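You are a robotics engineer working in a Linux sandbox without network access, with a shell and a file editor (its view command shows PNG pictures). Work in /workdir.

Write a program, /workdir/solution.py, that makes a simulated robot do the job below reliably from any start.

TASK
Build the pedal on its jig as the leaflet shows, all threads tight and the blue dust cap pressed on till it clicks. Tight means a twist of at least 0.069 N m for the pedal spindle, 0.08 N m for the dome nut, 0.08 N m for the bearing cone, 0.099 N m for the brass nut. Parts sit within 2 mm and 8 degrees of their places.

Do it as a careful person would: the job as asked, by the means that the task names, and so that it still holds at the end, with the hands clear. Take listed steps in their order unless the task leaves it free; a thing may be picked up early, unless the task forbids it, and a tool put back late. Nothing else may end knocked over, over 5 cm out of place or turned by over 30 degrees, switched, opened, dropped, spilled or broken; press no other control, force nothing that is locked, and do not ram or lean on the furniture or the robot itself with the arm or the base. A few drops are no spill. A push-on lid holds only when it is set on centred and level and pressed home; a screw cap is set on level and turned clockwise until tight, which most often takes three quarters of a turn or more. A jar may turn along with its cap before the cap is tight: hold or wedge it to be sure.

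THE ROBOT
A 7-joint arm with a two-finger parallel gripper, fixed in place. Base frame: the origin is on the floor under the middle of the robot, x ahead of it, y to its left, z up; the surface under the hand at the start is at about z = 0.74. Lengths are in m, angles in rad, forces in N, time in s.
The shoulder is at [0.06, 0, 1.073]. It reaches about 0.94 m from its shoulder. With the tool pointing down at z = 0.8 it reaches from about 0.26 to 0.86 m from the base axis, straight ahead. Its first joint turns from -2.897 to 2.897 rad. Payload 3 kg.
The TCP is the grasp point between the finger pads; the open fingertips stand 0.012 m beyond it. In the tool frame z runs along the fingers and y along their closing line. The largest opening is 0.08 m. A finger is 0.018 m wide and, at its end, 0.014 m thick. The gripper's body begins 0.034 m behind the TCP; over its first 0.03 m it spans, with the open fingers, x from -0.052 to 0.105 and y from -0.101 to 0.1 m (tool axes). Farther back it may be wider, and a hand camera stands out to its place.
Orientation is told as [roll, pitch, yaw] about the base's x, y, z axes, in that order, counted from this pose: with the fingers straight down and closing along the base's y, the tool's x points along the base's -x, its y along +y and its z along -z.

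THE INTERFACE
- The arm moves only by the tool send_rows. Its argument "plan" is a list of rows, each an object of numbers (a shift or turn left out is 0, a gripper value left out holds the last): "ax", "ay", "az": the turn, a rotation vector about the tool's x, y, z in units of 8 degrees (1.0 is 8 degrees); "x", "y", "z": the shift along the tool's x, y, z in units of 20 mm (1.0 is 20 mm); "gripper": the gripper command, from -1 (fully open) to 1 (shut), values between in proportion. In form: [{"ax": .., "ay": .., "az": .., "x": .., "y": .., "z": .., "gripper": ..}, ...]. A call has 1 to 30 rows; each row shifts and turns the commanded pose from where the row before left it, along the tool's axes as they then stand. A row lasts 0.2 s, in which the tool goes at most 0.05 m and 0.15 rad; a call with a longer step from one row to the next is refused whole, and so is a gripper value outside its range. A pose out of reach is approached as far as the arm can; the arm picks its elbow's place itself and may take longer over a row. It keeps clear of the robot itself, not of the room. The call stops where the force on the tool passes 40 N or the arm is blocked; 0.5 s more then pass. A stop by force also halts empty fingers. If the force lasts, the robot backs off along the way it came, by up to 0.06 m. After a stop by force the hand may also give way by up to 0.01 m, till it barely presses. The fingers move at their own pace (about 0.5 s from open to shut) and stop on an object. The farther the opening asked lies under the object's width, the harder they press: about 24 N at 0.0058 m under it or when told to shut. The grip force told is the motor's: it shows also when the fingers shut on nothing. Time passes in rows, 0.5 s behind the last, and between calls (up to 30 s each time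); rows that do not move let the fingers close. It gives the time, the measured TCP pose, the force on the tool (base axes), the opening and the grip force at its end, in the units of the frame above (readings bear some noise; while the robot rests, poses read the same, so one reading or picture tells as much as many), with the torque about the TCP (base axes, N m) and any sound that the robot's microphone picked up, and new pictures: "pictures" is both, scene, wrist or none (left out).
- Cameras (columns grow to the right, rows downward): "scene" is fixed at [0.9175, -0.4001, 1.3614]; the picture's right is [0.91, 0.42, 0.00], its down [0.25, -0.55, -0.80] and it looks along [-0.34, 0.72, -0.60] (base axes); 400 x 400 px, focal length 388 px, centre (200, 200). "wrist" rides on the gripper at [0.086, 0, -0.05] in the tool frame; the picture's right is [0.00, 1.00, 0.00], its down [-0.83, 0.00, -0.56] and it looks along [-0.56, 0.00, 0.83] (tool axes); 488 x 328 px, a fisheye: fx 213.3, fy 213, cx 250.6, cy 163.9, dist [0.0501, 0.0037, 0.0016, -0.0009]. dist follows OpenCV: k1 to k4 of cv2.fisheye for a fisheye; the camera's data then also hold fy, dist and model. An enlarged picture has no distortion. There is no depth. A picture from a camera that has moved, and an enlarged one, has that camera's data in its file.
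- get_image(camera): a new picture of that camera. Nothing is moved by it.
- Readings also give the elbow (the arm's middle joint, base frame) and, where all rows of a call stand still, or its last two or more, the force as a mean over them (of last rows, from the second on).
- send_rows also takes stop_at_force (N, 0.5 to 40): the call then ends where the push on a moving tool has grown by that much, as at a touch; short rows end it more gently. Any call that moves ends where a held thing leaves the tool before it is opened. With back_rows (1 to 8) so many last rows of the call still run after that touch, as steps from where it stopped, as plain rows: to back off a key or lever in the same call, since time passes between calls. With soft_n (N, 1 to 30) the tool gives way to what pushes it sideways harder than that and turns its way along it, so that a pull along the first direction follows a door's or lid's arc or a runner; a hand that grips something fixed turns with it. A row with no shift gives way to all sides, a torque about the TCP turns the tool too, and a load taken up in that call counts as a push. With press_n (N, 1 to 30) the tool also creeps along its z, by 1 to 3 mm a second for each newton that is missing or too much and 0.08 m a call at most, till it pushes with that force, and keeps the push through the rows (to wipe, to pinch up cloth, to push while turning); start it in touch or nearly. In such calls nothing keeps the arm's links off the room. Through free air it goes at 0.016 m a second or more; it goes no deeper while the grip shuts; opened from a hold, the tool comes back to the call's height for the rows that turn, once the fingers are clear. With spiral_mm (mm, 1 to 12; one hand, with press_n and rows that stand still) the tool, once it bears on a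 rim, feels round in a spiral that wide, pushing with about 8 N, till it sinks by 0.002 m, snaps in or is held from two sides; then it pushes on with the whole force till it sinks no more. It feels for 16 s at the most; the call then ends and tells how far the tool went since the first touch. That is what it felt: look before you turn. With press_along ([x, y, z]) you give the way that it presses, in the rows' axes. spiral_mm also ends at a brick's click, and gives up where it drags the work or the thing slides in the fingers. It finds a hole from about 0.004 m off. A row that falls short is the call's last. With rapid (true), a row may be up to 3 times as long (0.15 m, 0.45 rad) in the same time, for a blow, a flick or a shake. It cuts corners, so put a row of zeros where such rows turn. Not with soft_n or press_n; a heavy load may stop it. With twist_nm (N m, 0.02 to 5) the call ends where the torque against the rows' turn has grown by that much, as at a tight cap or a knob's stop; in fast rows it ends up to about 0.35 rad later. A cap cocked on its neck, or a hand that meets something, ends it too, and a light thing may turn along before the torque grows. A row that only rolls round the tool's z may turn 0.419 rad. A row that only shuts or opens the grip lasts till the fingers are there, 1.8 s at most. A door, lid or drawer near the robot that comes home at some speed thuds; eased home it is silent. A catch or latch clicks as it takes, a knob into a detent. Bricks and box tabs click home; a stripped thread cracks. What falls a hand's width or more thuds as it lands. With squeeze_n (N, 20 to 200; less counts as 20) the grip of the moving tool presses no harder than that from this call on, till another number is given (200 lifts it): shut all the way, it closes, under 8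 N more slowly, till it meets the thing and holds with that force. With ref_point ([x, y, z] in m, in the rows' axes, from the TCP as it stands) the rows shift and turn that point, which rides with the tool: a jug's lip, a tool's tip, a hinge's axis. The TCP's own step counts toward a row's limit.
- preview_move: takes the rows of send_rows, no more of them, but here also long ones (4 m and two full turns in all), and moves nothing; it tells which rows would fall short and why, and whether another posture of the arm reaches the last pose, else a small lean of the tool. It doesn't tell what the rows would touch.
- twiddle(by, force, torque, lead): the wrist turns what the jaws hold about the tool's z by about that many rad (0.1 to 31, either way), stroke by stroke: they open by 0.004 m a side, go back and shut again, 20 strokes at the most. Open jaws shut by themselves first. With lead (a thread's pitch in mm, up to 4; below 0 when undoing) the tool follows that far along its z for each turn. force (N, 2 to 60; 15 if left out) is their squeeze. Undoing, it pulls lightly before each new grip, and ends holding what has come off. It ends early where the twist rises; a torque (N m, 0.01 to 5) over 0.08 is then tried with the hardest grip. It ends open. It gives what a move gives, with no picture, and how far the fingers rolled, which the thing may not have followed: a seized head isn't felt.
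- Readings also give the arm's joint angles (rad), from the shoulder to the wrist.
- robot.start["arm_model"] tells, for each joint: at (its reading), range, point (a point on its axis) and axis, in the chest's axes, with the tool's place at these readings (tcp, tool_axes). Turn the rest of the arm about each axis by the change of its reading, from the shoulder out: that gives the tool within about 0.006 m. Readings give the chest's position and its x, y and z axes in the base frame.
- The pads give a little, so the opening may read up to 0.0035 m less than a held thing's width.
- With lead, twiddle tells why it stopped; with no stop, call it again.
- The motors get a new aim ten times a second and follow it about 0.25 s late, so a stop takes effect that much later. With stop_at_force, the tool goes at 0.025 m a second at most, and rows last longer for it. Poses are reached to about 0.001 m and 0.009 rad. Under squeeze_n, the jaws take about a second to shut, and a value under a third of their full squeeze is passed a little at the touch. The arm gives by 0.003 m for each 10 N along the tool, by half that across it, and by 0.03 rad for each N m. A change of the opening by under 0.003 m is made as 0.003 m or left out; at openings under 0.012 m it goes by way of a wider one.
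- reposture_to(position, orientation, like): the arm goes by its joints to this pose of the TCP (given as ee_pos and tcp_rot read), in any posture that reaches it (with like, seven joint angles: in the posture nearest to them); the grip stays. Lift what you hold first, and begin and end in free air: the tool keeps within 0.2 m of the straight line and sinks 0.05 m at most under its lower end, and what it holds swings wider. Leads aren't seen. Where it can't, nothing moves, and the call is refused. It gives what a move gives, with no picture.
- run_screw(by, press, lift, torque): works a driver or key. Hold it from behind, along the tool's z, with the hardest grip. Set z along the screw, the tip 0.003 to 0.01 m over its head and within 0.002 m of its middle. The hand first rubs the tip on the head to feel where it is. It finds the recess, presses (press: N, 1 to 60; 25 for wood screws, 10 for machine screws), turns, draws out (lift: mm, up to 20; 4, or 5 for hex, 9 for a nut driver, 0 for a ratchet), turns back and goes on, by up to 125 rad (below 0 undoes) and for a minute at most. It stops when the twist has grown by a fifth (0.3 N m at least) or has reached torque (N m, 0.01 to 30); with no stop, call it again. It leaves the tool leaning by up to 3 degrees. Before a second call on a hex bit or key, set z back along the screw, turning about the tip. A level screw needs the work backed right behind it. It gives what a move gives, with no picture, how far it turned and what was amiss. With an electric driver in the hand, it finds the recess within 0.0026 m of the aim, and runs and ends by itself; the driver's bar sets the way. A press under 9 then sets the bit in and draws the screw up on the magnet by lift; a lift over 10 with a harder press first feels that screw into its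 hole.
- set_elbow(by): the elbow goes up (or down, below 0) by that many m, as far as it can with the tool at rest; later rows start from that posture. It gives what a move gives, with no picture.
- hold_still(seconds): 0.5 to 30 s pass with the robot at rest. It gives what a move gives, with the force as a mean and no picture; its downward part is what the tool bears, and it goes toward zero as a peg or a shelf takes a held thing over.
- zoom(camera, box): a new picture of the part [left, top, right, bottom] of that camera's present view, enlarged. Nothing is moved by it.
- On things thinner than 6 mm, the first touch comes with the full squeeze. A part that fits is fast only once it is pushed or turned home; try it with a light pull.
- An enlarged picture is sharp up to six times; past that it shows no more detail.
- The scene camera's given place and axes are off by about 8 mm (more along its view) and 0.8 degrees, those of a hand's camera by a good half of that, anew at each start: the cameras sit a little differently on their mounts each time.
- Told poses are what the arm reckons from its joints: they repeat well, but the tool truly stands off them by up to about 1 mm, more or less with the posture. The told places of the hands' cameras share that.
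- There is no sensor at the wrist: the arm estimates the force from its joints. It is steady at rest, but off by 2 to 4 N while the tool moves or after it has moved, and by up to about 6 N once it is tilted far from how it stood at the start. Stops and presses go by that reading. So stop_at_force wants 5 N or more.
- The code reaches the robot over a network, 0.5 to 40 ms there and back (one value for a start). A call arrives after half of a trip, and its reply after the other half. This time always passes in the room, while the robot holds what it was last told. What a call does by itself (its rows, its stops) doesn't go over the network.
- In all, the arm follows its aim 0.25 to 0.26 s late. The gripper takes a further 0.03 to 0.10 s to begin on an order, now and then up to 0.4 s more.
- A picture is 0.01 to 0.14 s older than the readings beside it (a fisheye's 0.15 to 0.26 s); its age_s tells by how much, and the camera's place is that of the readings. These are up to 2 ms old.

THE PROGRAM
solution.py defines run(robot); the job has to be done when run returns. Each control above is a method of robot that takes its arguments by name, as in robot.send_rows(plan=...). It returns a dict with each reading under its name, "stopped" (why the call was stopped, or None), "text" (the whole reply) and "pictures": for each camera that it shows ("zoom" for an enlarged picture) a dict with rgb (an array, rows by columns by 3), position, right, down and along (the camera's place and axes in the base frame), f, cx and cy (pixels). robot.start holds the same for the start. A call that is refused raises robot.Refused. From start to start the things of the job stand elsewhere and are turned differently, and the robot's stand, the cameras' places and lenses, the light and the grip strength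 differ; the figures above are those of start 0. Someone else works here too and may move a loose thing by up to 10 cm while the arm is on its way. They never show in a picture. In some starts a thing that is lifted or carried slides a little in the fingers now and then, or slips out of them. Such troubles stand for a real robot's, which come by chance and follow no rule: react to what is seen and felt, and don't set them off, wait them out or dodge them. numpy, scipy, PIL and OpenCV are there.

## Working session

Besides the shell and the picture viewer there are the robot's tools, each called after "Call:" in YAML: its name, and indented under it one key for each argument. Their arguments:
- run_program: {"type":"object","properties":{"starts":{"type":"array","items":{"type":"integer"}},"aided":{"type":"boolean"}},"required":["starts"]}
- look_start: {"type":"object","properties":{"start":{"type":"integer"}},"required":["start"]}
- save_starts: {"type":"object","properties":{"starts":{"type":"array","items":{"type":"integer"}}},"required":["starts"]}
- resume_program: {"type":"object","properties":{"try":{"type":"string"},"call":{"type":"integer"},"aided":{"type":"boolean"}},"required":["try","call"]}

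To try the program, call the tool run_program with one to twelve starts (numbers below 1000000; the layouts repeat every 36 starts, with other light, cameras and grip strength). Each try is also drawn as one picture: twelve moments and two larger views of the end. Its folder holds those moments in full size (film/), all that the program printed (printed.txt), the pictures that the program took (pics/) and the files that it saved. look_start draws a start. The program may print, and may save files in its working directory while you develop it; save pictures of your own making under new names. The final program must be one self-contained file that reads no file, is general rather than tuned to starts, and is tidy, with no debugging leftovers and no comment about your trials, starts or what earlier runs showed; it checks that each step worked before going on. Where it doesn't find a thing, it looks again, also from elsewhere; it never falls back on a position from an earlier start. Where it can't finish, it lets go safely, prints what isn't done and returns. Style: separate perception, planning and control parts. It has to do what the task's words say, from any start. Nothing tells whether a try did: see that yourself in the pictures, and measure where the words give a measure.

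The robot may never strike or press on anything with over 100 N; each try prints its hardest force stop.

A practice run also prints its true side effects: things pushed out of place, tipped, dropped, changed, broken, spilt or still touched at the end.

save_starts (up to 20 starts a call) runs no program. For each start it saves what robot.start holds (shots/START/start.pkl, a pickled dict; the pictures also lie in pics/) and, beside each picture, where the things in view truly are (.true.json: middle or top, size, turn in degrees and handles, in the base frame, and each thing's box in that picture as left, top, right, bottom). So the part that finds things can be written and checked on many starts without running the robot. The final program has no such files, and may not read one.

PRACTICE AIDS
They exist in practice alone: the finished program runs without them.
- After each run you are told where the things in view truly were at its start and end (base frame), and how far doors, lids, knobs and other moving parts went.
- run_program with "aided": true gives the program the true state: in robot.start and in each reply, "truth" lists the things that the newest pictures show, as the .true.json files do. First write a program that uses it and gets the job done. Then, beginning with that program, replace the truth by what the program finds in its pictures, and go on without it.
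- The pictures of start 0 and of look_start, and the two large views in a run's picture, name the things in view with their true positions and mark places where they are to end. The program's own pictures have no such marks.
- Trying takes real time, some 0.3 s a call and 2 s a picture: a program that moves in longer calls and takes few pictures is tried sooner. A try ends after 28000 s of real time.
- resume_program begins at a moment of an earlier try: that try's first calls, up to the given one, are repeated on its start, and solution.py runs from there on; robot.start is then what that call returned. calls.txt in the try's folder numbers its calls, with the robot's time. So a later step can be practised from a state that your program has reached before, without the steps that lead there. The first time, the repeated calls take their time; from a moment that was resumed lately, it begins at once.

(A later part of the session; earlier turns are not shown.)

```bash
cd /workdir; cat src/42_space.py src/44_grasp.py
```

```text
class Space:
    """The bench as an obstacle to the hand, the arm and what the hand holds."""

    def __init__(self, world, kinematics, bodies):
        self.world, self.kinematics = world, kinematics
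        self.bodies = bodies
        self.ceiling = world.level + 0.45
        cloud = np.vstack([np.zeros((0, 3))] + [pose(shape.skin) for shape, pose in bodies])
        self.cloud = cloud[np.argsort(cloud[:, 2])]
        self.heights = self.cloud[:, 2].copy()

    def touches(self, shape, pose, margin, floor_margin=None):
        corners = pose(shape.hull)
        low, high = corners.min(0) - margin, corners.max(0) + margin
        if low[2] < self.world.level + 0.015:
            if (corners[:, 2] - self.world.floor(corners)).min() < (margin if floor_margin is None else floor_margin):
                return True
        near = self.cloud[slice(*np.searchsorted(self.heights, [low[2], high[2]]))]
        near = near[(near[:, 0] > low[0]) & (near[:, 0] < high[0])]
        near = (near[(near[:, 1] > low[1]) & (near[:, 1] < high[1])] - pose.p) @ pose.R
        near = near[((near > shape.low - margin) & (near < shape.high + margin)).all(1)]
        return len(near) > 0 and shape.distance(near).min() < margin

    def hand_fits(self, tool, opening, margin=MM):
        """Whether the fingers keep the margin, and the rest of the hand a little more."""
        floor_margin = margin if margin > 4 * MM else min(0.55 * margin, 0.9 * MM)
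        return not (any(self.touches(FINGERS[side], tool @ Pose(side * opening / 2 * Y), margin, floor_margin)
                        for side in FINGERS) or self.touches(HAND, tool, margin + 1.5 * MM))

    def arm_fits(self, joints):
        points, _, tool = self.kinematics.chain(joints)
        elbow, wrist, flange = points[3], points[5], tool([0, 0, -0.207])
        for a, b, radius in ((elbow, wrist, 0.085), (wrist, flange, 0.07)):
            lowest = min(a[2], b[2]) - radius
            near = self.cloud[np.searchsorted(self.heights, lowest):] - a
            share = np.clip(near @ (b - a) / ((b - a) @ (b - a)), 0, 1)
            if lowest < self.world.level or (np.linalg.norm(near - np.outer(share, b - a), axis=1) < radius).any():
                return False
        return True

    def posture(self, tool):
        """A posture that reaches the pose with the arm clear of everything, or None."""
        joints = self.kinematics.posture(tool)
        return joints if joints is not None and self.arm_fits(joints) else None

    def passable(self, tool, opening, load, margin):
        """`load` is the shape and the hold of what the hand carries, or None."""
        return self.hand_fits(tool, opening, margin) and not (load and self.touches(load[0], tool @ load[1], 0.7 * margin))

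    def route(self, start, joints, goal, goal_joints, opening, load):
        """Poses that lead up, across and down to the goal, crossing as low as is safe."""
        turn, change = wrap(facing(goal) - facing(start)), goal_joints - joints
        turn += 2 * math.pi * round((change[0] + change[2] - change[6] - turn) / (2 * math.pi))
        unturned = Pose(goal.p, rot(-turn * Z) @ goal.R)
        distance, angle = start.gap(unturned)
        sweep = np.linalg.norm((goal.p - start.p)[:2]) + 0.12 * (abs(turn) + angle)
        margin = np.clip(0.3 * sweep, MM, 12 * MM)

        def crossing(height, shares):
            rise = np.maximum(height - np.array([start.p[2], goal.p[2]]), 0)
            return [start.toward(unturned, s).turned(s * turn * Z).shifted(rise @ [1 - s, s] * Z) for s in shares]

        for height in np.arange(min(start.p[2], goal.p[2]), max(goal.p[2], start.p[2], self.ceiling) + 0.01, 0.01):
            if all(self.passable(tool, opening, load, margin) for tool in crossing(height, steps(sweep, 0.015))):
                break
        across = crossing(height, steps(max(distance / 0.036, (abs(turn) + angle) / 0.135), 1))
        up = between(start, across[0], 0.03, 1) + across[:1] if height > start.p[2] else []
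        down = across[-1:] + between(across[-1], goal, 0.03, 1) if height > goal.p[2] else []
        return up + across[1:] + down

    def swing(self, start, joints, goal, opening, load):
        """A pose above the start from which the joints can turn freely to a posture above the goal, and that posture."""
        found = None
        for height in np.arange(max(start.p[2], goal.p[2]), max(goal.p[2], start.p[2], self.ceiling) + 0.02, 0.02):
            first, last = (pose.shifted((height - pose.p[2]) * Z) for pose in (start, goal))
            rising, end = self.kinematics.follow(joints, between(start, first, 0.04, 1)), self.posture(last)
            if rising is None or end is None:
                continue
            found = first, end
            change = end - rising[-1]
            tools = (self.kinematics.chain(rising[-1] + s * change)[2] for s in steps(np.abs(change).max(), 0.06))
            if all(self.passable(tool.shifted(-0.02 * Z), opening, load, 0.025) for tool in tools):
                return found
        return found if found and found[0].p[2] > self.ceiling - 0.05 else None



@dataclass(eq=False)
class Grip:
    """One way in which the jaws can hold a kind of part."""

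    hold: Pose          # the part in the tool's frame
    contact: np.ndarray     # the point of the part that lies between the pads
    width: float
    cost: float = 0


@dataclass
class Stop:
    """A place where the jaws open or shut, reached by a straight way down."""

    tool: Pose
    rise: float         # length of the way down
    opening: float
    joints: np.ndarray
    cost: float
    onward: list        # poses through which the tool goes on from there


@dataclass
class Plan:
    pose: Pose          # the part's pose as the grip takes it
    grip: Grip
    pick: Stop
    place: Stop

    @property
    def cost(self):
        return self.grip.cost + self.pick.cost + self.place.cost


# Points of the pad (tool's x and z, mm) that can take the contact, and what each costs.
PADS = ((0, 4, 0), (0, 8, 0.3), (4.5, 8.5, 0.9), (-4.5, 8.5, 0.9), (5, 9.3, 2), (-5, 9.3, 2), (0, 10.5, 3),
        (5.5, 10.3, 4), (-5.5, 10.3, 4))
# Gap between each open finger and the part, margin to other things, and what each costs.
ROOMS = ((5 * MM, 3.5 * MM, 0), (3 * MM, 1.6 * MM, 0.9), (4 * MM, 0.8 * MM, 2), (1.8 * MM, 0.8 * MM, 3))
EASY, HARD = 6, 18  # costs of plans: up to the first no detour is sought, from the second on none is tried
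HOVER = 9           # mm over its mate at which a part is lined up
BLADE_GAP = 2.5 * MM    # between a part and the blade that comes down behind it


@functools.cache
def grips(kind):
    found = []
    for i, (line, width, points) in enumerate(kind.pinches):
        down = X if line[2] else -Z
        base = np.column_stack([np.cross(line, down), line, down])
        for j, point in enumerate(np.array(points) * MM):
            sides = (0, 180) if point[:2].any() else (0,)
            for lean, side in itertools.product(range(-180, 180, 5), sides):
                R = base @ rot(lean * DEG * Y) @ rot(side * DEG * Z)
                for x, z, cost in PADS:
                    hold = Pose(point - R @ [x * MM, 0, z * MM], R).inv()
                    found.append(Grip(hold, point, width * MM, 1.5 * i + 0.5 * j + cost))
    return found


def lean_of(tool):
    return math.acos(np.clip(-tool.R[2, 2], -1, 1))


def wrist_cost(joints):
    """Prefers postures with the last joint near the middle of its range and the arm not at full stretch."""
    return 0.08 * (joints[6] + 0.785) ** 2 + 0.15 * joints[2] ** 2 + 3 * max(0, 0.85 - joints[3])


def cheapest_stop(stops):
    return min(filter(None, stops), key=lambda stop: stop.cost, default=None)


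class Planner:
    """Finds grips that suit both the place where a part lies and the place where it is to go."""

    def __init__(self, world, kinematics):
        self.world, self.kinematics = world, kinematics
        self.failures = []      # tool poses at which a grasp went wrong

    def space(self, without=()):
        return Space(self.world, self.kinematics, self.world.bodies(without))

    def fitting(self, part, step, limit=HARD, ignoring=()):
        """The best way to take a part straight to its step, or None."""
        space = self.space([part, *ignoring])
        return self.cheapest(space, part, lambda grip: self.lean_cost(grip, step),
                             lambda grip: self.install(space, part, grip, step), limit)

    def transfer(self, part, ignoring=()):
        """The best way to take a part to a roomy spot and leave it there more upright, or None."""
        space = self.space([part, *ignoring])
        spots = self.spots(part, space)
        plan = self.cheapest(space, part, lambda grip: self.landing(grip, part.kind)[0],
                             lambda grip: next(self.set_downs(space, part, grip, spots), None), 60)
        if plan and (plan.place.tool @ plan.grip.hold).tilt > 45 * DEG:
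            least = math.inf
            for stop in itertools.islice(self.set_downs(space, part, plan.grip, spots), 30):
                pose = stop.tool @ plan.grip.hold
                cost = self.prospect(space, part, self.world.settled(part, pose) or pose)
                if cost + stop.cost < least:
                    plan.place, least = stop, cost + stop.cost
                if cost < 1:
                    break
        return plan

    def prospect(self, space, part, pose, depth=15):
        """How much dearer than in the open it will be to turn the part up from that pose."""
        alone = Space(self.world, self.kinematics, [(part.shape, pose)])
        options = sorted(((cost + self.landing(grip, part.kind)[0], seen_as, grip)
                          for cost, seen_as, grip in self.candidates(part.kind, pose)), key=rating)
        feasible = (cost for cost, seen_as, grip in options[:depth] if self.pick(space, alone, seen_as, grip))
        return next(feasible, options[0][0] + 10) - options[0][0]

    def obstacle(self, part, step=None):
        """Another loose part without which this one could be moved, or fitted with ease; or None."""
        near = self.world.seat(step).p if step else part.centre
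        others = [other for other in self.world.loose() if other is not part and other.pose is not None
                  and np.linalg.norm((other.centre - near)[:2]) < 0.16 and not self.world.on_peg(other)]
        for other in sorted(others, key=lambda other: np.linalg.norm(other.centre - near)):
            if self.fitting(part, step, EASY, [other]) if step else self.transfer(part, [other]):
                return other
        return None

    def awkward(self):
        """Rehearses the steps to come. Gives the stray parts that would be hard to take or in the way."""
        world = copy.copy(self.world)
        world.parts = [part if part in world.built else copy.copy(part) for part in world.parts]
        world.built = list(world.built)
        real, rehearsal, found = dict(zip(world.parts, self.world.parts)), Planner(world, self.kinematics), []
        for step in STEPS[len(world.built):]:
            part = world.part_for(step)
            if part.pose is not None and not world.on_peg(part) and not rehearsal.fitting(part, step, EASY):
                found.append(rehearsal.obstacle(part, step) or part)
                found[-1].pose = None
            part.pose = world.seat(step)
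            world.built.append(part)
        return [real[part] for part in found]

    def cheapest(self, space, part, least_cost, place, limit):
        """The best plan that costs less than the limit. `place` gives the stop where a grip ends."""
        alone = Space(self.world, self.kinematics, [(part.shape, part.pose)])
        place, best, patience = functools.cache(place), None, 20
        options = [(cost + least_cost(grip), pose, grip) for cost, pose, grip in self.candidates(part.kind, part.pose)]
        for bound, pose, grip in sorted(options, key=rating):
            if bound > limit or patience == 0:
                break
            pick = self.pick(space, alone, pose, grip)
            if pick and place(grip):
                plan, patience = Plan(pose, grip, pick, place(grip)), patience - 1
                if plan.cost < limit:
                    best, limit = plan, plan.cost
        return best

    def candidates(self, kind, pose):
        """Grips of a part in that pose that keep the hand above the table, with their least costs."""
        if not kind.period:
            toward = pose.R[2] if 10 * DEG < pose.tilt < 170 * DEG else self.world.jig.pose.R[:, 0] @ pose.R
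            pose = pose @ Pose(R=rot(heading(toward) * Z))
        options = grips(kind)
        tools = [grip.hold.inv() for grip in options]
        Rs, ps = np.array([tool.R for tool in tools]), np.array([tool.p for tool in tools])
        outline = np.vstack([HAND.hull, FINGERS[1].hull, FINGERS[-1].hull])
        found = []
        for twin in kind.twins:
            seen_as = pose @ twin
            ups = seen_as.R[2] @ Rs
            lean, slant = np.arccos(np.clip(-ups[:, 2], -1, 1)), np.arcsin(np.clip(np.abs(ups[:, 1]), 0, 1))
            low = (ups @ outline.T).min(1) + seen_as(ps)[:, 2]
            for i in np.flatnonzero((lean < 66 * DEG) & (slant < 32 * DEG) & (low > self.world.level + 0.4 * MM)):
                found.append((options[i].cost + self.pick_cost(lean[i], slant[i]), seen_as, options[i]))
        return found

    @staticmethod
    def pick_cost(lean, slant):
        return (lean / (30 * DEG)) ** 2 + lean / (60 * DEG) + (slant / (15 * DEG)) ** 2

    @staticmethod
    def lean_cost(grip, step):
        off = abs(lean_of(grip.hold) / DEG - step.lean)
        return (off / 25) ** 2 + off / 30 + 0.4 * (off > 1) if off < (11 if step.lean else 96) else math.inf

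    @staticmethod
    def room(space, tools, width):
        """The best opening with which the hand fits at all the poses, and its cost; or None."""
        def fitting(gap, margin, cost):
            opening = min(max(width + 2 * gap, 0.0125), 0.08)
            return all(space.hand_fits(tool, opening, margin) for tool in tools) and (opening, cost)

        tightest = fitting(*ROOMS[-1])
        return next(filter(None, itertools.starmap(fitting, ROOMS[:-1])), tightest) if tightest else None

    @staticmethod
    def shade(space, tool, points):
        """The share of the points that other things hide from the hand's camera."""
        return np.mean(hidden_from((tool @ CAMERA_MOUNT).p, points, space.bodies))

    def stop(self, space, tool, rise, width, cost, onward=()):
        """The stop at a tool pose, if the hand and the arm can get down to it."""
        above = [tool.shifted(height * MM * Z) for height in (0, 7, 15, 30, 50, 80, 120)]
        room = self.kinematics.within_reach(tool) and self.room(space, above + list(onward), width)
        if not room:
            return None
        top = tool.shifted(rise * Z)
        joints = space.posture(top)
        postures = joints is not None and self.kinematics.follow(joints, between(top, tool, 0.05, 1) + list(onward))
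        if not postures or not space.arm_fits(postures[-1]):
            return None
        return Stop(tool, rise, room[0], joints, cost + room[1] + max(map(wrist_cost, [joints, postures[-1]])), onward)

    def pick(self, space, alone, pose, grip):
        tool, (shape, _) = pose @ grip.hold.inv(), alone.bodies[0]
        if not (self.kinematics.within_reach(tool) and space.hand_fits(tool, grip.width + 3.6 * MM, 0.8 * MM)
                and alone.hand_fits(tool, grip.width + 1.4 * MM, 0.4 * MM)):
            return None
        rise = max(pose(shape.hull)[:, 2].max() - tool.p[2] + 0.022, 0.02)
        cost = self.pick_cost(lean_of(tool), math.asin(abs(tool.R[2, 1])))
        cost += sum(4 for failed in self.failures if np.dot(tool.gap(failed), (50, 3)) < 1)
        stop = self.stop(space, tool, rise, grip.width, cost)
        if stop is None or not all(alone.hand_fits(tool.shifted(s * rise * Z), stop.opening) for s in (0.25, 0.5, 0.75)):
            return None
        stop.cost += 3 * self.shade(space, tool.shifted(rise * Z), pose(shape.core[:12]))
        return stop

    def install(self, space, part, grip, step):
        """The best stop at which the hand can let a part go onto the pedal."""
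        world = self.world
        depth = step.release - (step.deepest or step.seat)
        heights = step.release - depth * steps(depth, 2.5 if depth > 5 else 1)
        seats = [world.seat(step, height) for height in heights]
        crowd = Space(world, self.kinematics, [body for body in world.bodies(world.fixed()) if body in space.bodies])
        if any(crowd.touches(part.shape, seat, 3 * MM) for seat in seats[::-3]):
            return None
        if step.thread:
            return self.first_stroke(space, step, grip)
        found = []
        for turn in part.kind.turns[::1 if part.kind.period else 2]:
            tools = [seat @ turn @ grip.hold.inv() for seat in seats]
            for gap, margin, _ in ROOMS:
                free = list(itertools.takewhile(lambda tool: space.hand_fits(tool, grip.width + 2 * gap, margin), tools))
                if free:
                    cost = 1.2 * (len(tools) - len(free)) / (len(tools) - 1) + self.lean_cost(grip, step)
                    cost += 0.2 * abs(tools[0].R[:, 1] @ world.jig.pose.R[:, 0])
                    found.append((cost, free[-1], (step.entry + HOVER - heights[len(free) - 1]) * MM))
        best = None
        for cost, tool, rise in sorted(found, key=rating):
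            stop = (best is None or cost < best.cost) and self.stop(space, tool, rise, grip.width, cost)
            if stop:
                stop.cost += self.shade(space, tool, seats[-1](part.shape.core[:12]))
                best = stop if best is None or stop.cost < best.cost else best
        return best

    def first_stroke(self, space, step, grip):
        """The stop at which a held part meets its thread, with room to give it the first turn."""
        tool = self.world.seat(step, step.thread.bites) @ grip.hold.inv()
        for extra, middles in enumerate(((0, 180), (90, 270), (45, 135, 225, 315))):
            stop = self.stroke(space, step, tool, grip.width, middles)
            if stop:
                stop.cost += extra + self.lean_cost(grip, step)
                return stop
        return None

    def screwing(self, space, step):
        """The stop from which the later strokes on a thread begin, at their lowest."""
        tool = Pose(self.world.seat(step, step.thread.level(step.seat)).p, tool_axes(0))
        return self.stroke(space, step, tool, KINDS[step.part].pinches[0][1] * MM, (0, 180))

    def stroke(self, space, step, tool, width, middles):
        """The best stop for a stroke about the thread's axis that is centred on one of the headings."""
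        axis, found = self.world.seat(step).p, []
        for middle in middles:
            start = tool.turned((self.world.jig.pose.yaw + middle * DEG + SWEEP / 2 - facing(tool)) * Z, axis)
            turned = [start.turned(-share * SWEEP * Z, axis) for share in (0.25, 0.5, 0.75, 1)]
            found.append(self.stop(space, start, (step.entry + HOVER - step.thread.bites) * MM, width, 0, turned))
        return cheapest_stop(found)

    def pressing(self, space, step):
        """The stop at which the shut fingertips rest on top of a part that is in its seat."""
        top = self.world.seat(step).p + (KINDS[step.part].shape.high[2] + TIPS) * Z
        found = [self.stop(space, Pose(top, tool_axes(yaw * DEG)), 0.02, 0, 0) for yaw in range(0, 360, 45)]
        return cheapest_stop(found)

    @staticmethod
    @functools.cache
    def landing(grip, kind):
        """The cost, the hand's lean and the TCP's height for setting a part down as upright as can be."""
        size = kind.shape.high - kind.shape.low
        leans = np.arange(-55, 56, 5) * DEG
        ups = np.stack([-np.sin(leans), 0 * leans, -np.cos(leans)], 1)
        heights = -(ups @ grip.hold(kind.shape.hull).T).min(1)
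        clear = heights + np.minimum((ups @ HAND.hull.T).min(1) - 3 * MM, (ups @ FINGERS[1].hull.T).min(1) - 0.7 * MM) > 0
        best = math.inf, 0, 0
        for lean, up, height in zip(leans[clear], ups[clear] @ grip.hold.R, heights[clear]):
            rest = kind.nearest_rest(up)
            topple, on_end = math.acos(min(1, rest @ up)) / DEG, abs(rest[2]) > 0.9
            stays = topple < (6 if on_end and size[2] > 0.035 else 24) and not (on_end and size.min() < 0.22 * size[2])
            tilt = 1 - (abs(rest[2]) if kind.reversible else rest[2])
            best = min(best, (100 * (not stays) + 14 * tilt + 0.15 * topple + (lean / (30 * DEG)) ** 2, lean, height))
        return best

    def spots(self, part, space):
        """Bare places on the table within easy reach, roomiest first."""
        world, points = self.world, self.world.jig.pose(0.02 * lattice(19, 15, 0))
        edge = np.array([cv2.pointPolygonTest(np.float32(world.table[:, :2]), point[:2], True) for point in points])
        gap = cKDTree(space.cloud[:, :2]).query(points[:, :2])[0] - part.shape.radius / 2
        tall = cKDTree(space.cloud[space.heights > world.level + 0.04, :2]).query(points[:, :2])[0]
        reach = np.linalg.norm((points - self.kinematics.shoulder)[:, :2], axis=1)
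        from_jig = np.linalg.norm(points - world.jig.pose.p, axis=1)
        merit = np.minimum(gap, 0.05) + 0.5 * np.minimum(tall, 0.11) + 0.4 * np.minimum(edge, 0.09) - 0.03 * from_jig \
            - 0.4 * np.maximum(np.abs(reach - 0.57) - 0.1, 0)
        merit[(edge < 0.045) | (gap < 0.02) | (from_jig < 0.1) | (reach > 0.76)] = -np.inf
        found = []
        while len(found) < 6 and merit.max() > -np.inf:
            found.append(points[merit.argmax()])
            merit[np.linalg.norm(points - found[-1], axis=1) < 0.045] = -np.inf
        return found

    def set_downs(self, space, part, grip, spots):
        """The stops at which the hand can leave a part on the table, spot by spot, the better ones first."""
        cost, lean, height = self.landing(grip, part.kind)
        for rank, spot in enumerate(spots if cost < math.inf else []):
            found = []
            for yaw in heading(spot - self.kinematics.shoulder) + np.arange(-180, 180, 30) * DEG:
                tool = Pose(spot + (height + 0.3 * MM) * Z, tool_axes(yaw, lean))
                tool = tool.shifted((spot - (tool @ grip.hold)(part.shape.centre)) * [1, 1, 0])
                found.append(self.stop(space, tool, 0.02, grip.width, cost + 0.3 * rank))
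            yield from sorted(filter(None, found), key=lambda stop: stop.cost)

    def refuge(self, part, grip, peg):
        """A stop at which a held part goes back into the pose that it had on its peg, or else onto a bare spot."""
        space = self.space()
        stops = [self.stop(space, peg @ turn @ grip.hold.inv(), 0.03, grip.width, 0) for turn in part.kind.turns if peg]
        return cheapest_stop(stops) or next(self.set_downs(space, part, grip, self.spots(part, space)), None)

    def sweep(self, part, paddle):
        """The best way to take a reflector and push a small part with it to where the jaws can reach that."""
        space = self.space([part, paddle])
        pushes = sorted(self.pushes(space, part, paddle.shape), key=rating)

        def place(grip):
            stops = (self.stop(space, start @ turn @ grip.hold.inv(), 0.015, grip.width, cost,
                               [start.shifted(s * push) @ turn @ grip.hold.inv() for s in (0.25, 0.5, 0.75, 1)])
                     for cost, start, push in pushes for turn in paddle.kind.turns)
            return cheapest_stop(itertools.islice(filter(None, stops), 4))

        return self.cheapest(self.space([paddle]), paddle, lambda grip: pushes[0][0], place, 40) if pushes else None

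    def pushes(self, space, part, blade):
        """Straight pushes with a blade that free a part: their cost, the blade's first pose and its shift."""
        floor, gap = self.world.floor(part.centre), BLADE_GAP
        for angle in np.arange(0, 360, 10) * DEG:
            way, side = along(angle), along(angle + math.pi / 2)
            behind = part.centre + way * (((part.pose(part.shape.hull) - part.centre) @ way).min() - gap - blade.high[0])
            starts = [(abs(off) / 2, upright([*(behind + off * MM * side)[:2], floor + 1.5 * MM], angle))
                      for off in (0, 2, -2, 4, -4)]
            for length in np.arange(5, 65, 5) * MM:
                starts = [(cost, start) for cost, start in starts if not any(
                    space.touches(blade, start.shifted(d * way), MM, 0) for d in (length + gap, length - 5 * MM))]
                end = part.pose.shifted(length * way)
                if not starts or space.touches(part.shape, end.shifted(1.5 * MM * Z), 0.4 * MM, 0):
                    break
                floors = self.world.floor(end(part.shape.centre) + 4 * MM * lattice(1, 1, 0))
                if np.ptp(floors) < MM:
                    dearer = self.prospect(space, part, end.shifted((floors[0] - floor) * Z), 500)
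                    if dearer < 10:
                        extra = dearer + 20 * length + 4 * (floors[0] < floor)
                        yield from ((cost + extra, start, (length + gap) * way) for cost, start in starts)
                    if dearer < 3:
                        break

    def station(self, space, eye, yaw, lean=0.0):
        """A tool pose and posture with the camera at a point, or as little nearer the robot as need be."""
        R = tool_axes(yaw, lean)
        inward = unit((self.kinematics.shoulder - eye) * [1, 1, 0])
        for shift in (0, 0.03, 0.06, -0.03, 0.1, -0.06, 0.15, -0.1, 0.2, -0.15):
            tool = Pose(eye + shift * inward - R @ CAMERA_MOUNT.p, R)
            joints = space.posture(tool) if space.hand_fits(tool, 0.08, 12 * MM) else None
            if joints is not None:
                return tool, joints
        return None

    def viewpoint(self, space, points, joints, other_eye=None):
        """A tool pose and posture for a clear, near look at the points, from another side than `other_eye`."""
        centre, top = points.mean(0), points[:, 2].max()
        options = []
        for yaw, (back, lean), height in itertools.product(
                np.arange(0, 360, 20) * DEG, ((0.01, 0), (0.06, 0), (0.06, 20), (0, -15)), (0.035, 0.07, 0.11, 0.16, 0.22)):
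            tool = Pose([*(centre - back * along(yaw))[:2], top + height], tool_axes(yaw, lean * DEG))
            sight = (tool @ CAMERA_MOUNT).p - centre
            cost = 14 * np.linalg.norm(sight) + abs(lean) / 40 + 3 * max(0, 0.6 - unit(sight)[2])
            if other_eye is not None:
                apart = math.acos(np.clip(unit(sight) @ unit(other_eye - centre), -1, 1))
                cost += 5 * max(0, 0.75 - apart) + 0.3 * apart
            options.append((cost, tool))
        best = math.inf, None
        for cost, tool in sorted(options, key=rating):
            if cost < best[0] and self.kinematics.within_reach(tool) and space.hand_fits(tool, 0.08, 10 * MM):
                cost += 5 * self.shade(space, tool, points)
                posture = space.posture(tool) if cost < best[0] else None
                if posture is not None:
                    cost += 0.15 * abs(posture - joints).max() + 3 * max(0, 0.85 - posture[3])
                    best = min(best, (cost, (tool, posture)), key=rating)
        return best[1]
```

View /workdir/runs/031_start43/film.png

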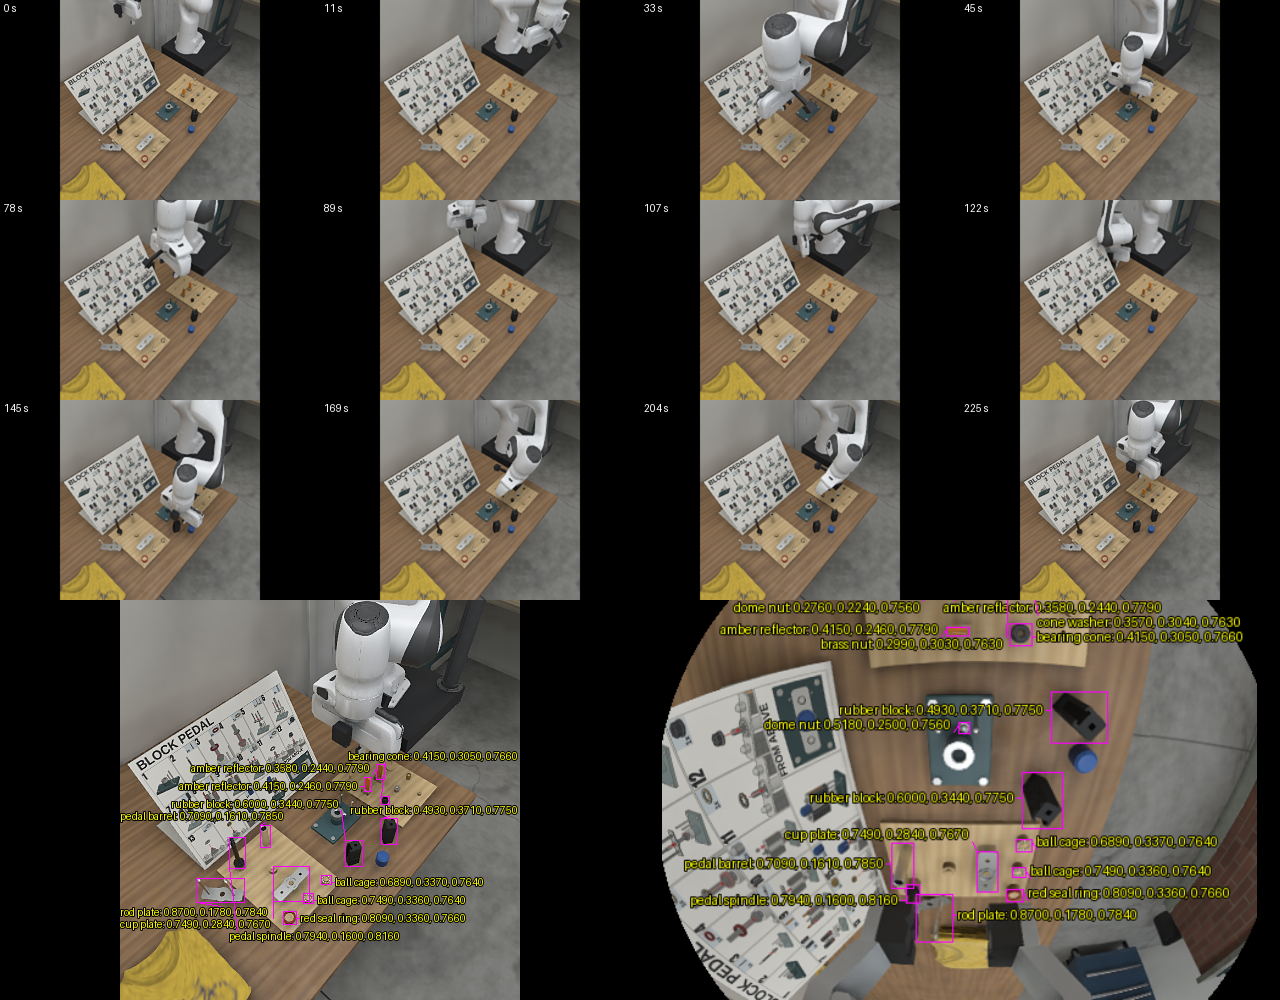

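```bash
cd /workdir; tail -32 runs/031_start43/calls.txt | cut -c1-200; cat runs/031_start43/printed.txt | head; cat dev/trace.py; ls runs/031_start43/film runs/031_start43/pics | tail -30
```

```text
112 173.7 s send_rows
113 174.7 s hold_still
114 175.8 s send_rows
115 176.9 s send_rows
116 181.5 s send_rows
117 182.5 s hold_still
118 182.5 s zoom
119 183.3 s send_rows
120 184.3 s hold_still
121 185.0 s send_rows
122 186.0 s hold_still
123 187.6 s send_rows
124 188.5 s send_rows
125 193.1 s send_rows
126 194.1 s hold_still
127 194.1 s zoom
128 194.9 s send_rows
129 195.9 s hold_still
130 196.6 s send_rows
131 197.6 s hold_still
132 198.3 s send_rows
133 199.3 s hold_still
134 202.2 s send_rows
135 203.1 s send_rows
136 204.4 s send_rows
137 208.6 s send_rows
138 209.8 s send_rows
139 214.4 s send_rows
140 215.1 s send_rows
141 219.6 s send_rows
142 220.3 s send_rows
143 225.4 s send_rows
Stopped: stopped in row 5: the force on the tool passed its limit at 132 N (the readings are from after the stop); the commanded pose is now the measured one.
Not done: spindle, seal, cage, rod plate, barrel, block, block, reflector, reflector, cup plate, dome nut, dome nut, cage, cone, washer, brass nut, cap.
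# dev tracing by monkeypatch: log.txt, overlays o*.jpg, cases.pkl, state snapshots
def jf(w,p): 
    if p is None: return 'None'
    q=w.jig.pose.inv()@p if w.jig.pose else p
    return '(%.1f %.1f %.1f y%.1f t%.1f)'%(*(q.p*1e3),q.yaw/DEG,q.tilt/DEG)
ST={'calls':0,'t':0,'b':None}
def tlog(*a): log('%4d %3d'%(ST['t'],ST['calls']),*a)
def jpg(ims,tag):
    N[0]+=1; ims=[cv2.resize(i,(int(400*i.shape[1]/i.shape[0]),400),interpolation=cv2.INTER_AREA) for i in ims]
    cv2.imwrite('o%03d_%s.jpg'%(N[0],tag.replace(' ','_')),np.hstack(ims)[...,::-1],[1,85]); return N[0]
def ov(view,shape,pose,others=()):
    im=view.rgb.copy(); P,_=visible_contour(view,shape,pose,others)
    for u,v in view.project(pose(P)): cv2.circle(im,(int(round((u-.5)*16)),int(round((v-.5)*16))),10,(0,255,0),-1,cv2.LINE_AA,4)
    return im
def pk(x):
    if isinstance(x,Pose): return ('P',x.p,x.R)
    if isinstance(x,View): return ('V',{k:pk(v) for k,v in x.__dict__.items() if k not in('tone','colours','busy','hand','rgb')},cv2.imencode('.jpg',x.rgb,[1,97])[1])
    if isinstance(x,list): return [pk(v) for v in x]
    return x
def wstate(w): return dict(level=w.level,table=w.table,poses=[pk(t.pose) for t in [w.jig,w.leaflet]+w.boards+w.parts],built=[w.parts.index(p) for p in w.built],cal=ST['b'].arm.calibration.values)
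def case(kind,n,**kw):
    with open('cases.pkl','ab') as f: pickle.dump(dict(kind=kind,n=n,world=wstate(ST['b'].world),**{k:pk(v) for k,v in kw.items()}),f)
def wrapf(owner,name):
    def deco(f):
        old=owner[name] if isinstance(owner,dict) else getattr(owner,name)
        new=lambda *a,**k:f(old,*a,**k)
        if isinstance(owner,dict): owner[name]=new
        else: setattr(owner,name,new)
    return deco
G=globals()
STD=('time','ee_pos','tcp_rot','contact_force','ft_torque','opening','gripper_force','joint angles','elbow','chest position','chest axes',"joints allow a turn about the tool's z of",'stops so far','mean force')
class Spy:
    def __init__(s,r): s.r=r; s.start=r.start; s.Refused=r.Refused
    def __getattr__(s,n):
        def f(**k):
            ST['calls']+=1
            try: r=getattr(s.r,n)(**k)
            except s.Refused as e: tlog('REFUSED',n,e); raise
            ST['t']=r.get('time',ST['t'])
            if n in('send_rows','twiddle','reposture_to'):
                x=[l[:110] for l in r['text'].split('\n') if l.split(':')[0] not in STD and l and not l.startswith('mean force') and (not l.startswith('rows') or 'short' in l)]; ST['F']=r['contact_force']
                if r['stopped'] or n=='twiddle' or any('heard' in l or 'short' in l for l in x): tlog('  *',n,'z%.1f'%((r['ee_pos'][2]-0.74)*1e3),'F',r['contact_force'],'o%.1f'%(r['opening']*1e3),' | '.join(x).replace('the force on the tool changed by as much as was asked; the commanded pose now lies on the ro','TOUCH')[:200])
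            return r
        return f
@wrapf(Trouble,'__init__')
def _(old,s,*a): old(s,*a); tlog('TROUBLE',*a,'o%.1f F%.1f'%(ST['b'].arm.opening*1e3,ST['b'].arm.squeeze))
@wrapf(G,'examine')
def _(old,w,part,views):
    p0=part.pose; t=time.process_time(); r=old(w,part,views); n=jpg([ov(v,part.shape,r[1],w.bodies([part])) for v in views],'look_'+part.name)
    case('examine',n,part=w.parts.index(part),views=views,out=r[1])
    tlog(' look #%d'%n,part.name,'s%.2f'%r[0],'flat' if r[2] else 'FREE',jf(w,r[1]),'moved %.1f'%(np.linalg.norm(r[1](part.shape.centre)-part.centre)*1e3),'%.1fs'%(time.process_time()-t)); return r
@wrapf(Scout,'confirm')
def _(old,s,part,views):
    p0=part.pose; oldp=G['polish']; got=[]
    G['polish']=lambda *a:got.append((a[3],oldp(*a))) or got[-1][1]
    try: return old(s,part,views)
    finally:
        G['polish']=oldp; w=s.world
        if got:
            vs,r=got[0]; n=jpg([ov(vs[-1],part.shape,r[1],w.bodies([part]))],'conf_'+part.name); case('confirm',n,part=w.parts.index(part),views=vs,before=p0,out=r[1])
            tlog(' conf #%d'%n,'s%.2f'%r[0],'alone %.2f/%d'%likeness(part.kind,r[1],vs[-1:],w.bodies([part])),'flat' if r[2] else 'FREE',jf(w,r[1]),'d',np.round((r[1](part.shape.centre)-p0(part.shape.centre))*1e3,1))
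@wrapf(G,'measure_hold')
def _(old,kind,hold,contact,views,others):
    h=old(kind,hold,contact,views,others); T=views[0].tool; w=ST['b'].world; n=jpg([ov(v,kind.shape,T@h,others) for v in views],'hold_'+ST['b'].hand.part.name)
    case('hold',n,part=w.parts.index(ST['b'].hand.part),step=len(w.built),views=views,hold=hold,contact=contact,out=h)
    tlog(' hold #%d'%n,'s%.2f'%edge_support(kind.shape,T@h,views,others)[0],'d',np.round((h(contact)-hold(contact))*1e3,2),np.round(rotvec(h.R@hold.R.T)/DEG,1),'o%.1f'%(views[0].opening*1e3)); return h
@wrapf(G,'measure_seat')
def _(old,w,step,views,others):
    R_=old(w,step,views,others); r=R_[1]; s=w.seat(step,step.entry); m=w.mate(step); p=r@s.inv()@m.pose
    n=jpg([ov(v,m.shape,p,others) for v in views],'seat_'+step.part) if ST['b'].hand.part else 0
    tlog(' seat #%d'%n,'s%.2f'%R_[0],jf(w,r),'was',jf(w,s)); return R_
@wrapf(G,'find_in_line')
def _(old,w,part,step,views,expected):
    t=time.process_time(); r=old(w,part,step,views,expected); n=jpg([ov(v,part.shape,r[1],w.bodies([part])) for v in views],'line_'+part.name)
    case('line',n,part=w.parts.index(part),step=len(w.built),views=views,expected=expected,out=r[1])
    tlog(' line #%d'%n,part.name,'s%.2f'%r[0],jf(w,r[1]),'exp %.1f'%expected,'%.1fs'%(time.process_time()-t)); return r
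def pdesc(w,p):
    if p is None: return 'NONE'
    g=p.grip; f=lambda t:'f%d l%d'%(wrap(facing(t)-w.jig.pose.yaw)/DEG,np.sign(-t.R[2,0])*round(lean_of(t)/DEG))
    return 'c%.1f w%.0f pad%s pick %s o%.0f > %s z%.0f o%.0f'%(p.cost,g.width*1e3,np.round(g.hold(g.contact)[::2]*1e3).astype(int),f(p.pick.tool),p.pick.opening*1e3,f(p.place.tool),w.height(p.place.tool@g.hold),p.place.opening*1e3)
for _n in('fitting','transfer','sweep'):
    @wrapf(Planner,_n)
    def _(old,s,part,*a,_n=_n,**k):
        t=time.process_time(); r=old(s,part,*a,**k)
        if s is ST['b'].planner: tlog(' plan',_n,part.name,pdesc(s.world,r),'%.1fs'%(time.process_time()-t))
        return r
@wrapf(Planner,'awkward')
def _(old,s): r=old(s); tlog('awkward',[p.name for p in r]); return r
@wrapf(Arm,'align')
def _(old,s,T,pt,*a,**k):
    c=ST['calls']; r=old(s,T,pt,*a,**k); tlog(' align',ST['calls']-c,np.round((s.pose(pt)-T(pt))*1e3,1),'%.1fdeg'%(s.pose.gap(T)[1]/DEG)); return r
@wrapf(Hand,'take')
def _(old,s,part,grip,top):
    old(s,part,grip,top); tlog(' took o%.1f/%.1f F%.0f'%(s.arm.opening*1e3,grip.width*1e3,s.arm.squeeze),'off',np.round((s.grip.hold(grip.contact)-grip.hold(grip.contact))*1e3,1))
@wrapf(Hand,'lower')
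def _(old,s,z,*a):
    r=old(s,z,*a)
    if r>1.2*MM: tlog(' lower short %.1f'%(r*1e3),ST['F'],np.round(s.arm.joints,2))
    return r
@wrapf(Hand,'release')
def _(old,s,o): tlog(' release',jf(s.world,s.arm.pose@s.grip.hold)); old(s,o)
@wrapf(G,'find_parts')
def _(old,w,views,parts):
    t=time.process_time(); parts=list(parts); old(w,views,parts)
    ims=[]
    for v in views:
        im=v.rgb
        for th in w.known(): 
            v2=copy.copy(v); v2.rgb=im; im=ov(v2,th.shape,th.pose)
        ims.append(im)
    N[0]+=1; cv2.imwrite('o%03d_survey.jpg'%N[0],np.hstack([cv2.resize(i,(i.shape[1]*800//i.shape[0],800),interpolation=cv2.INTER_AREA) for i in ims])[...,::-1]); case('survey',N[0],views=views)
    tlog('survey #%d'%N[0],'%.1fs'%(time.process_time()-t),'; '.join('%s %s'%(p.name,jf(w,p.pose)) for p in parts if not w.on_peg(p)))
@wrapf(Calibration,'solve')
def _(old,s,jig,a,b): r=old(s,jig,a,b); tlog('cal',len(a),'s%.2f'%edge_support(JIG.shape,r,a)[0],fmt(r),np.round(s.values*1e3,1)); return r
@wrapf(Builder,'perform')
def _(old,s,step):
    k=STEPS.index(step)
    if k>=LAST: raise SystemExit
    if not os.path.exists('s%d.pkl'%k): pickle.dump(dict(calls=ST['calls'],world=wstate(s.world),start={k:v for k,v in ST['start'].items() if k in('arm_model','pictures')}),open('s%d.pkl'%k,'wb'))
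    tlog('== STEP',k,step.part,'real %d cpu %d'%(time.time()-T0,time.process_time())); return old(s,step)
@wrapf(Builder,'__init__')
def _(old,s,r): ST['b']=s; old(s,r)
def unpk(x):
    if isinstance(x,tuple) and len(x)==3 and isinstance(x[0],str) and x[0]=='P': return Pose(x[1],x[2])
    if isinstance(x,tuple) and len(x)==3 and isinstance(x[0],str) and x[0]=='V':
        v=View.__new__(View); v.__dict__.update({k:unpk(y) for k,y in x[1].items()}); v.rgb=cv2.imdecode(x[2],1)
        back=v.pose.inv()@v.tool; v.hand=[(PALM,back)]+[(FINGERS[s],back@Pose(s*v.opening/2*Y)) for s in FINGERS]; return v
    if isinstance(x,list): return [unpk(y) for y in x]
    return x
def restore(w,d):
    w.level,w.table=d['level'],d['table']
    for t,p in zip([w.jig,w.leaflet]+w.boards+w.parts,d['poses']): t.pose=unpk(p)
    w.built=[w.parts[i] for i in d['built']]; return w
LAST=99; RESUME=None
@wrapf(G,'run')
def _(old,robot):
    if RESUME:
        d=pickle.load(open(RESUME,'rb')); ST['calls']=d['calls']
        for k,v in d['start'].items(): robot.start[k]=v
        def build(s):
            restore(s.world,d['world']); s.arm.calibration.values=d['world']['cal']; s.arm._read(robot.start)
            for step in STEPS[len(s.world.built):]: s.persist(functools.partial(s.perform,step),8)
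        Builder.build=build
    ST['start']=robot.start
    try: old(Spy(robot))
    except SystemExit: pass
    except Exception:
        import traceback; log(traceback.format_exc()); print('CRASH')
    import resource; tlog('END real %d cpu %d rss %d'%(time.time()-T0,time.process_time(),resource.getrusage(0).ru_maxrss/1000))
051_zoom.json
051_zoom.png
055_zoom.json
055_zoom.png
059_zoom.json
059_zoom.png
065_zoom.json
065_zoom.png
068_zoom.json
068_zoom.png
075_zoom.json
075_zoom.png
090_zoom.json
090_zoom.png
096_zoom.json
096_zoom.png
110_zoom.json
110_zoom.png
120_zoom.json
120_zoom.png
123_zoom.json
123_zoom.png
127_zoom.json
127_zoom.png
131_zoom.json
131_zoom.png
141_zoom.json
141_zoom.png
151_zoom.json
151_zoom.png
```

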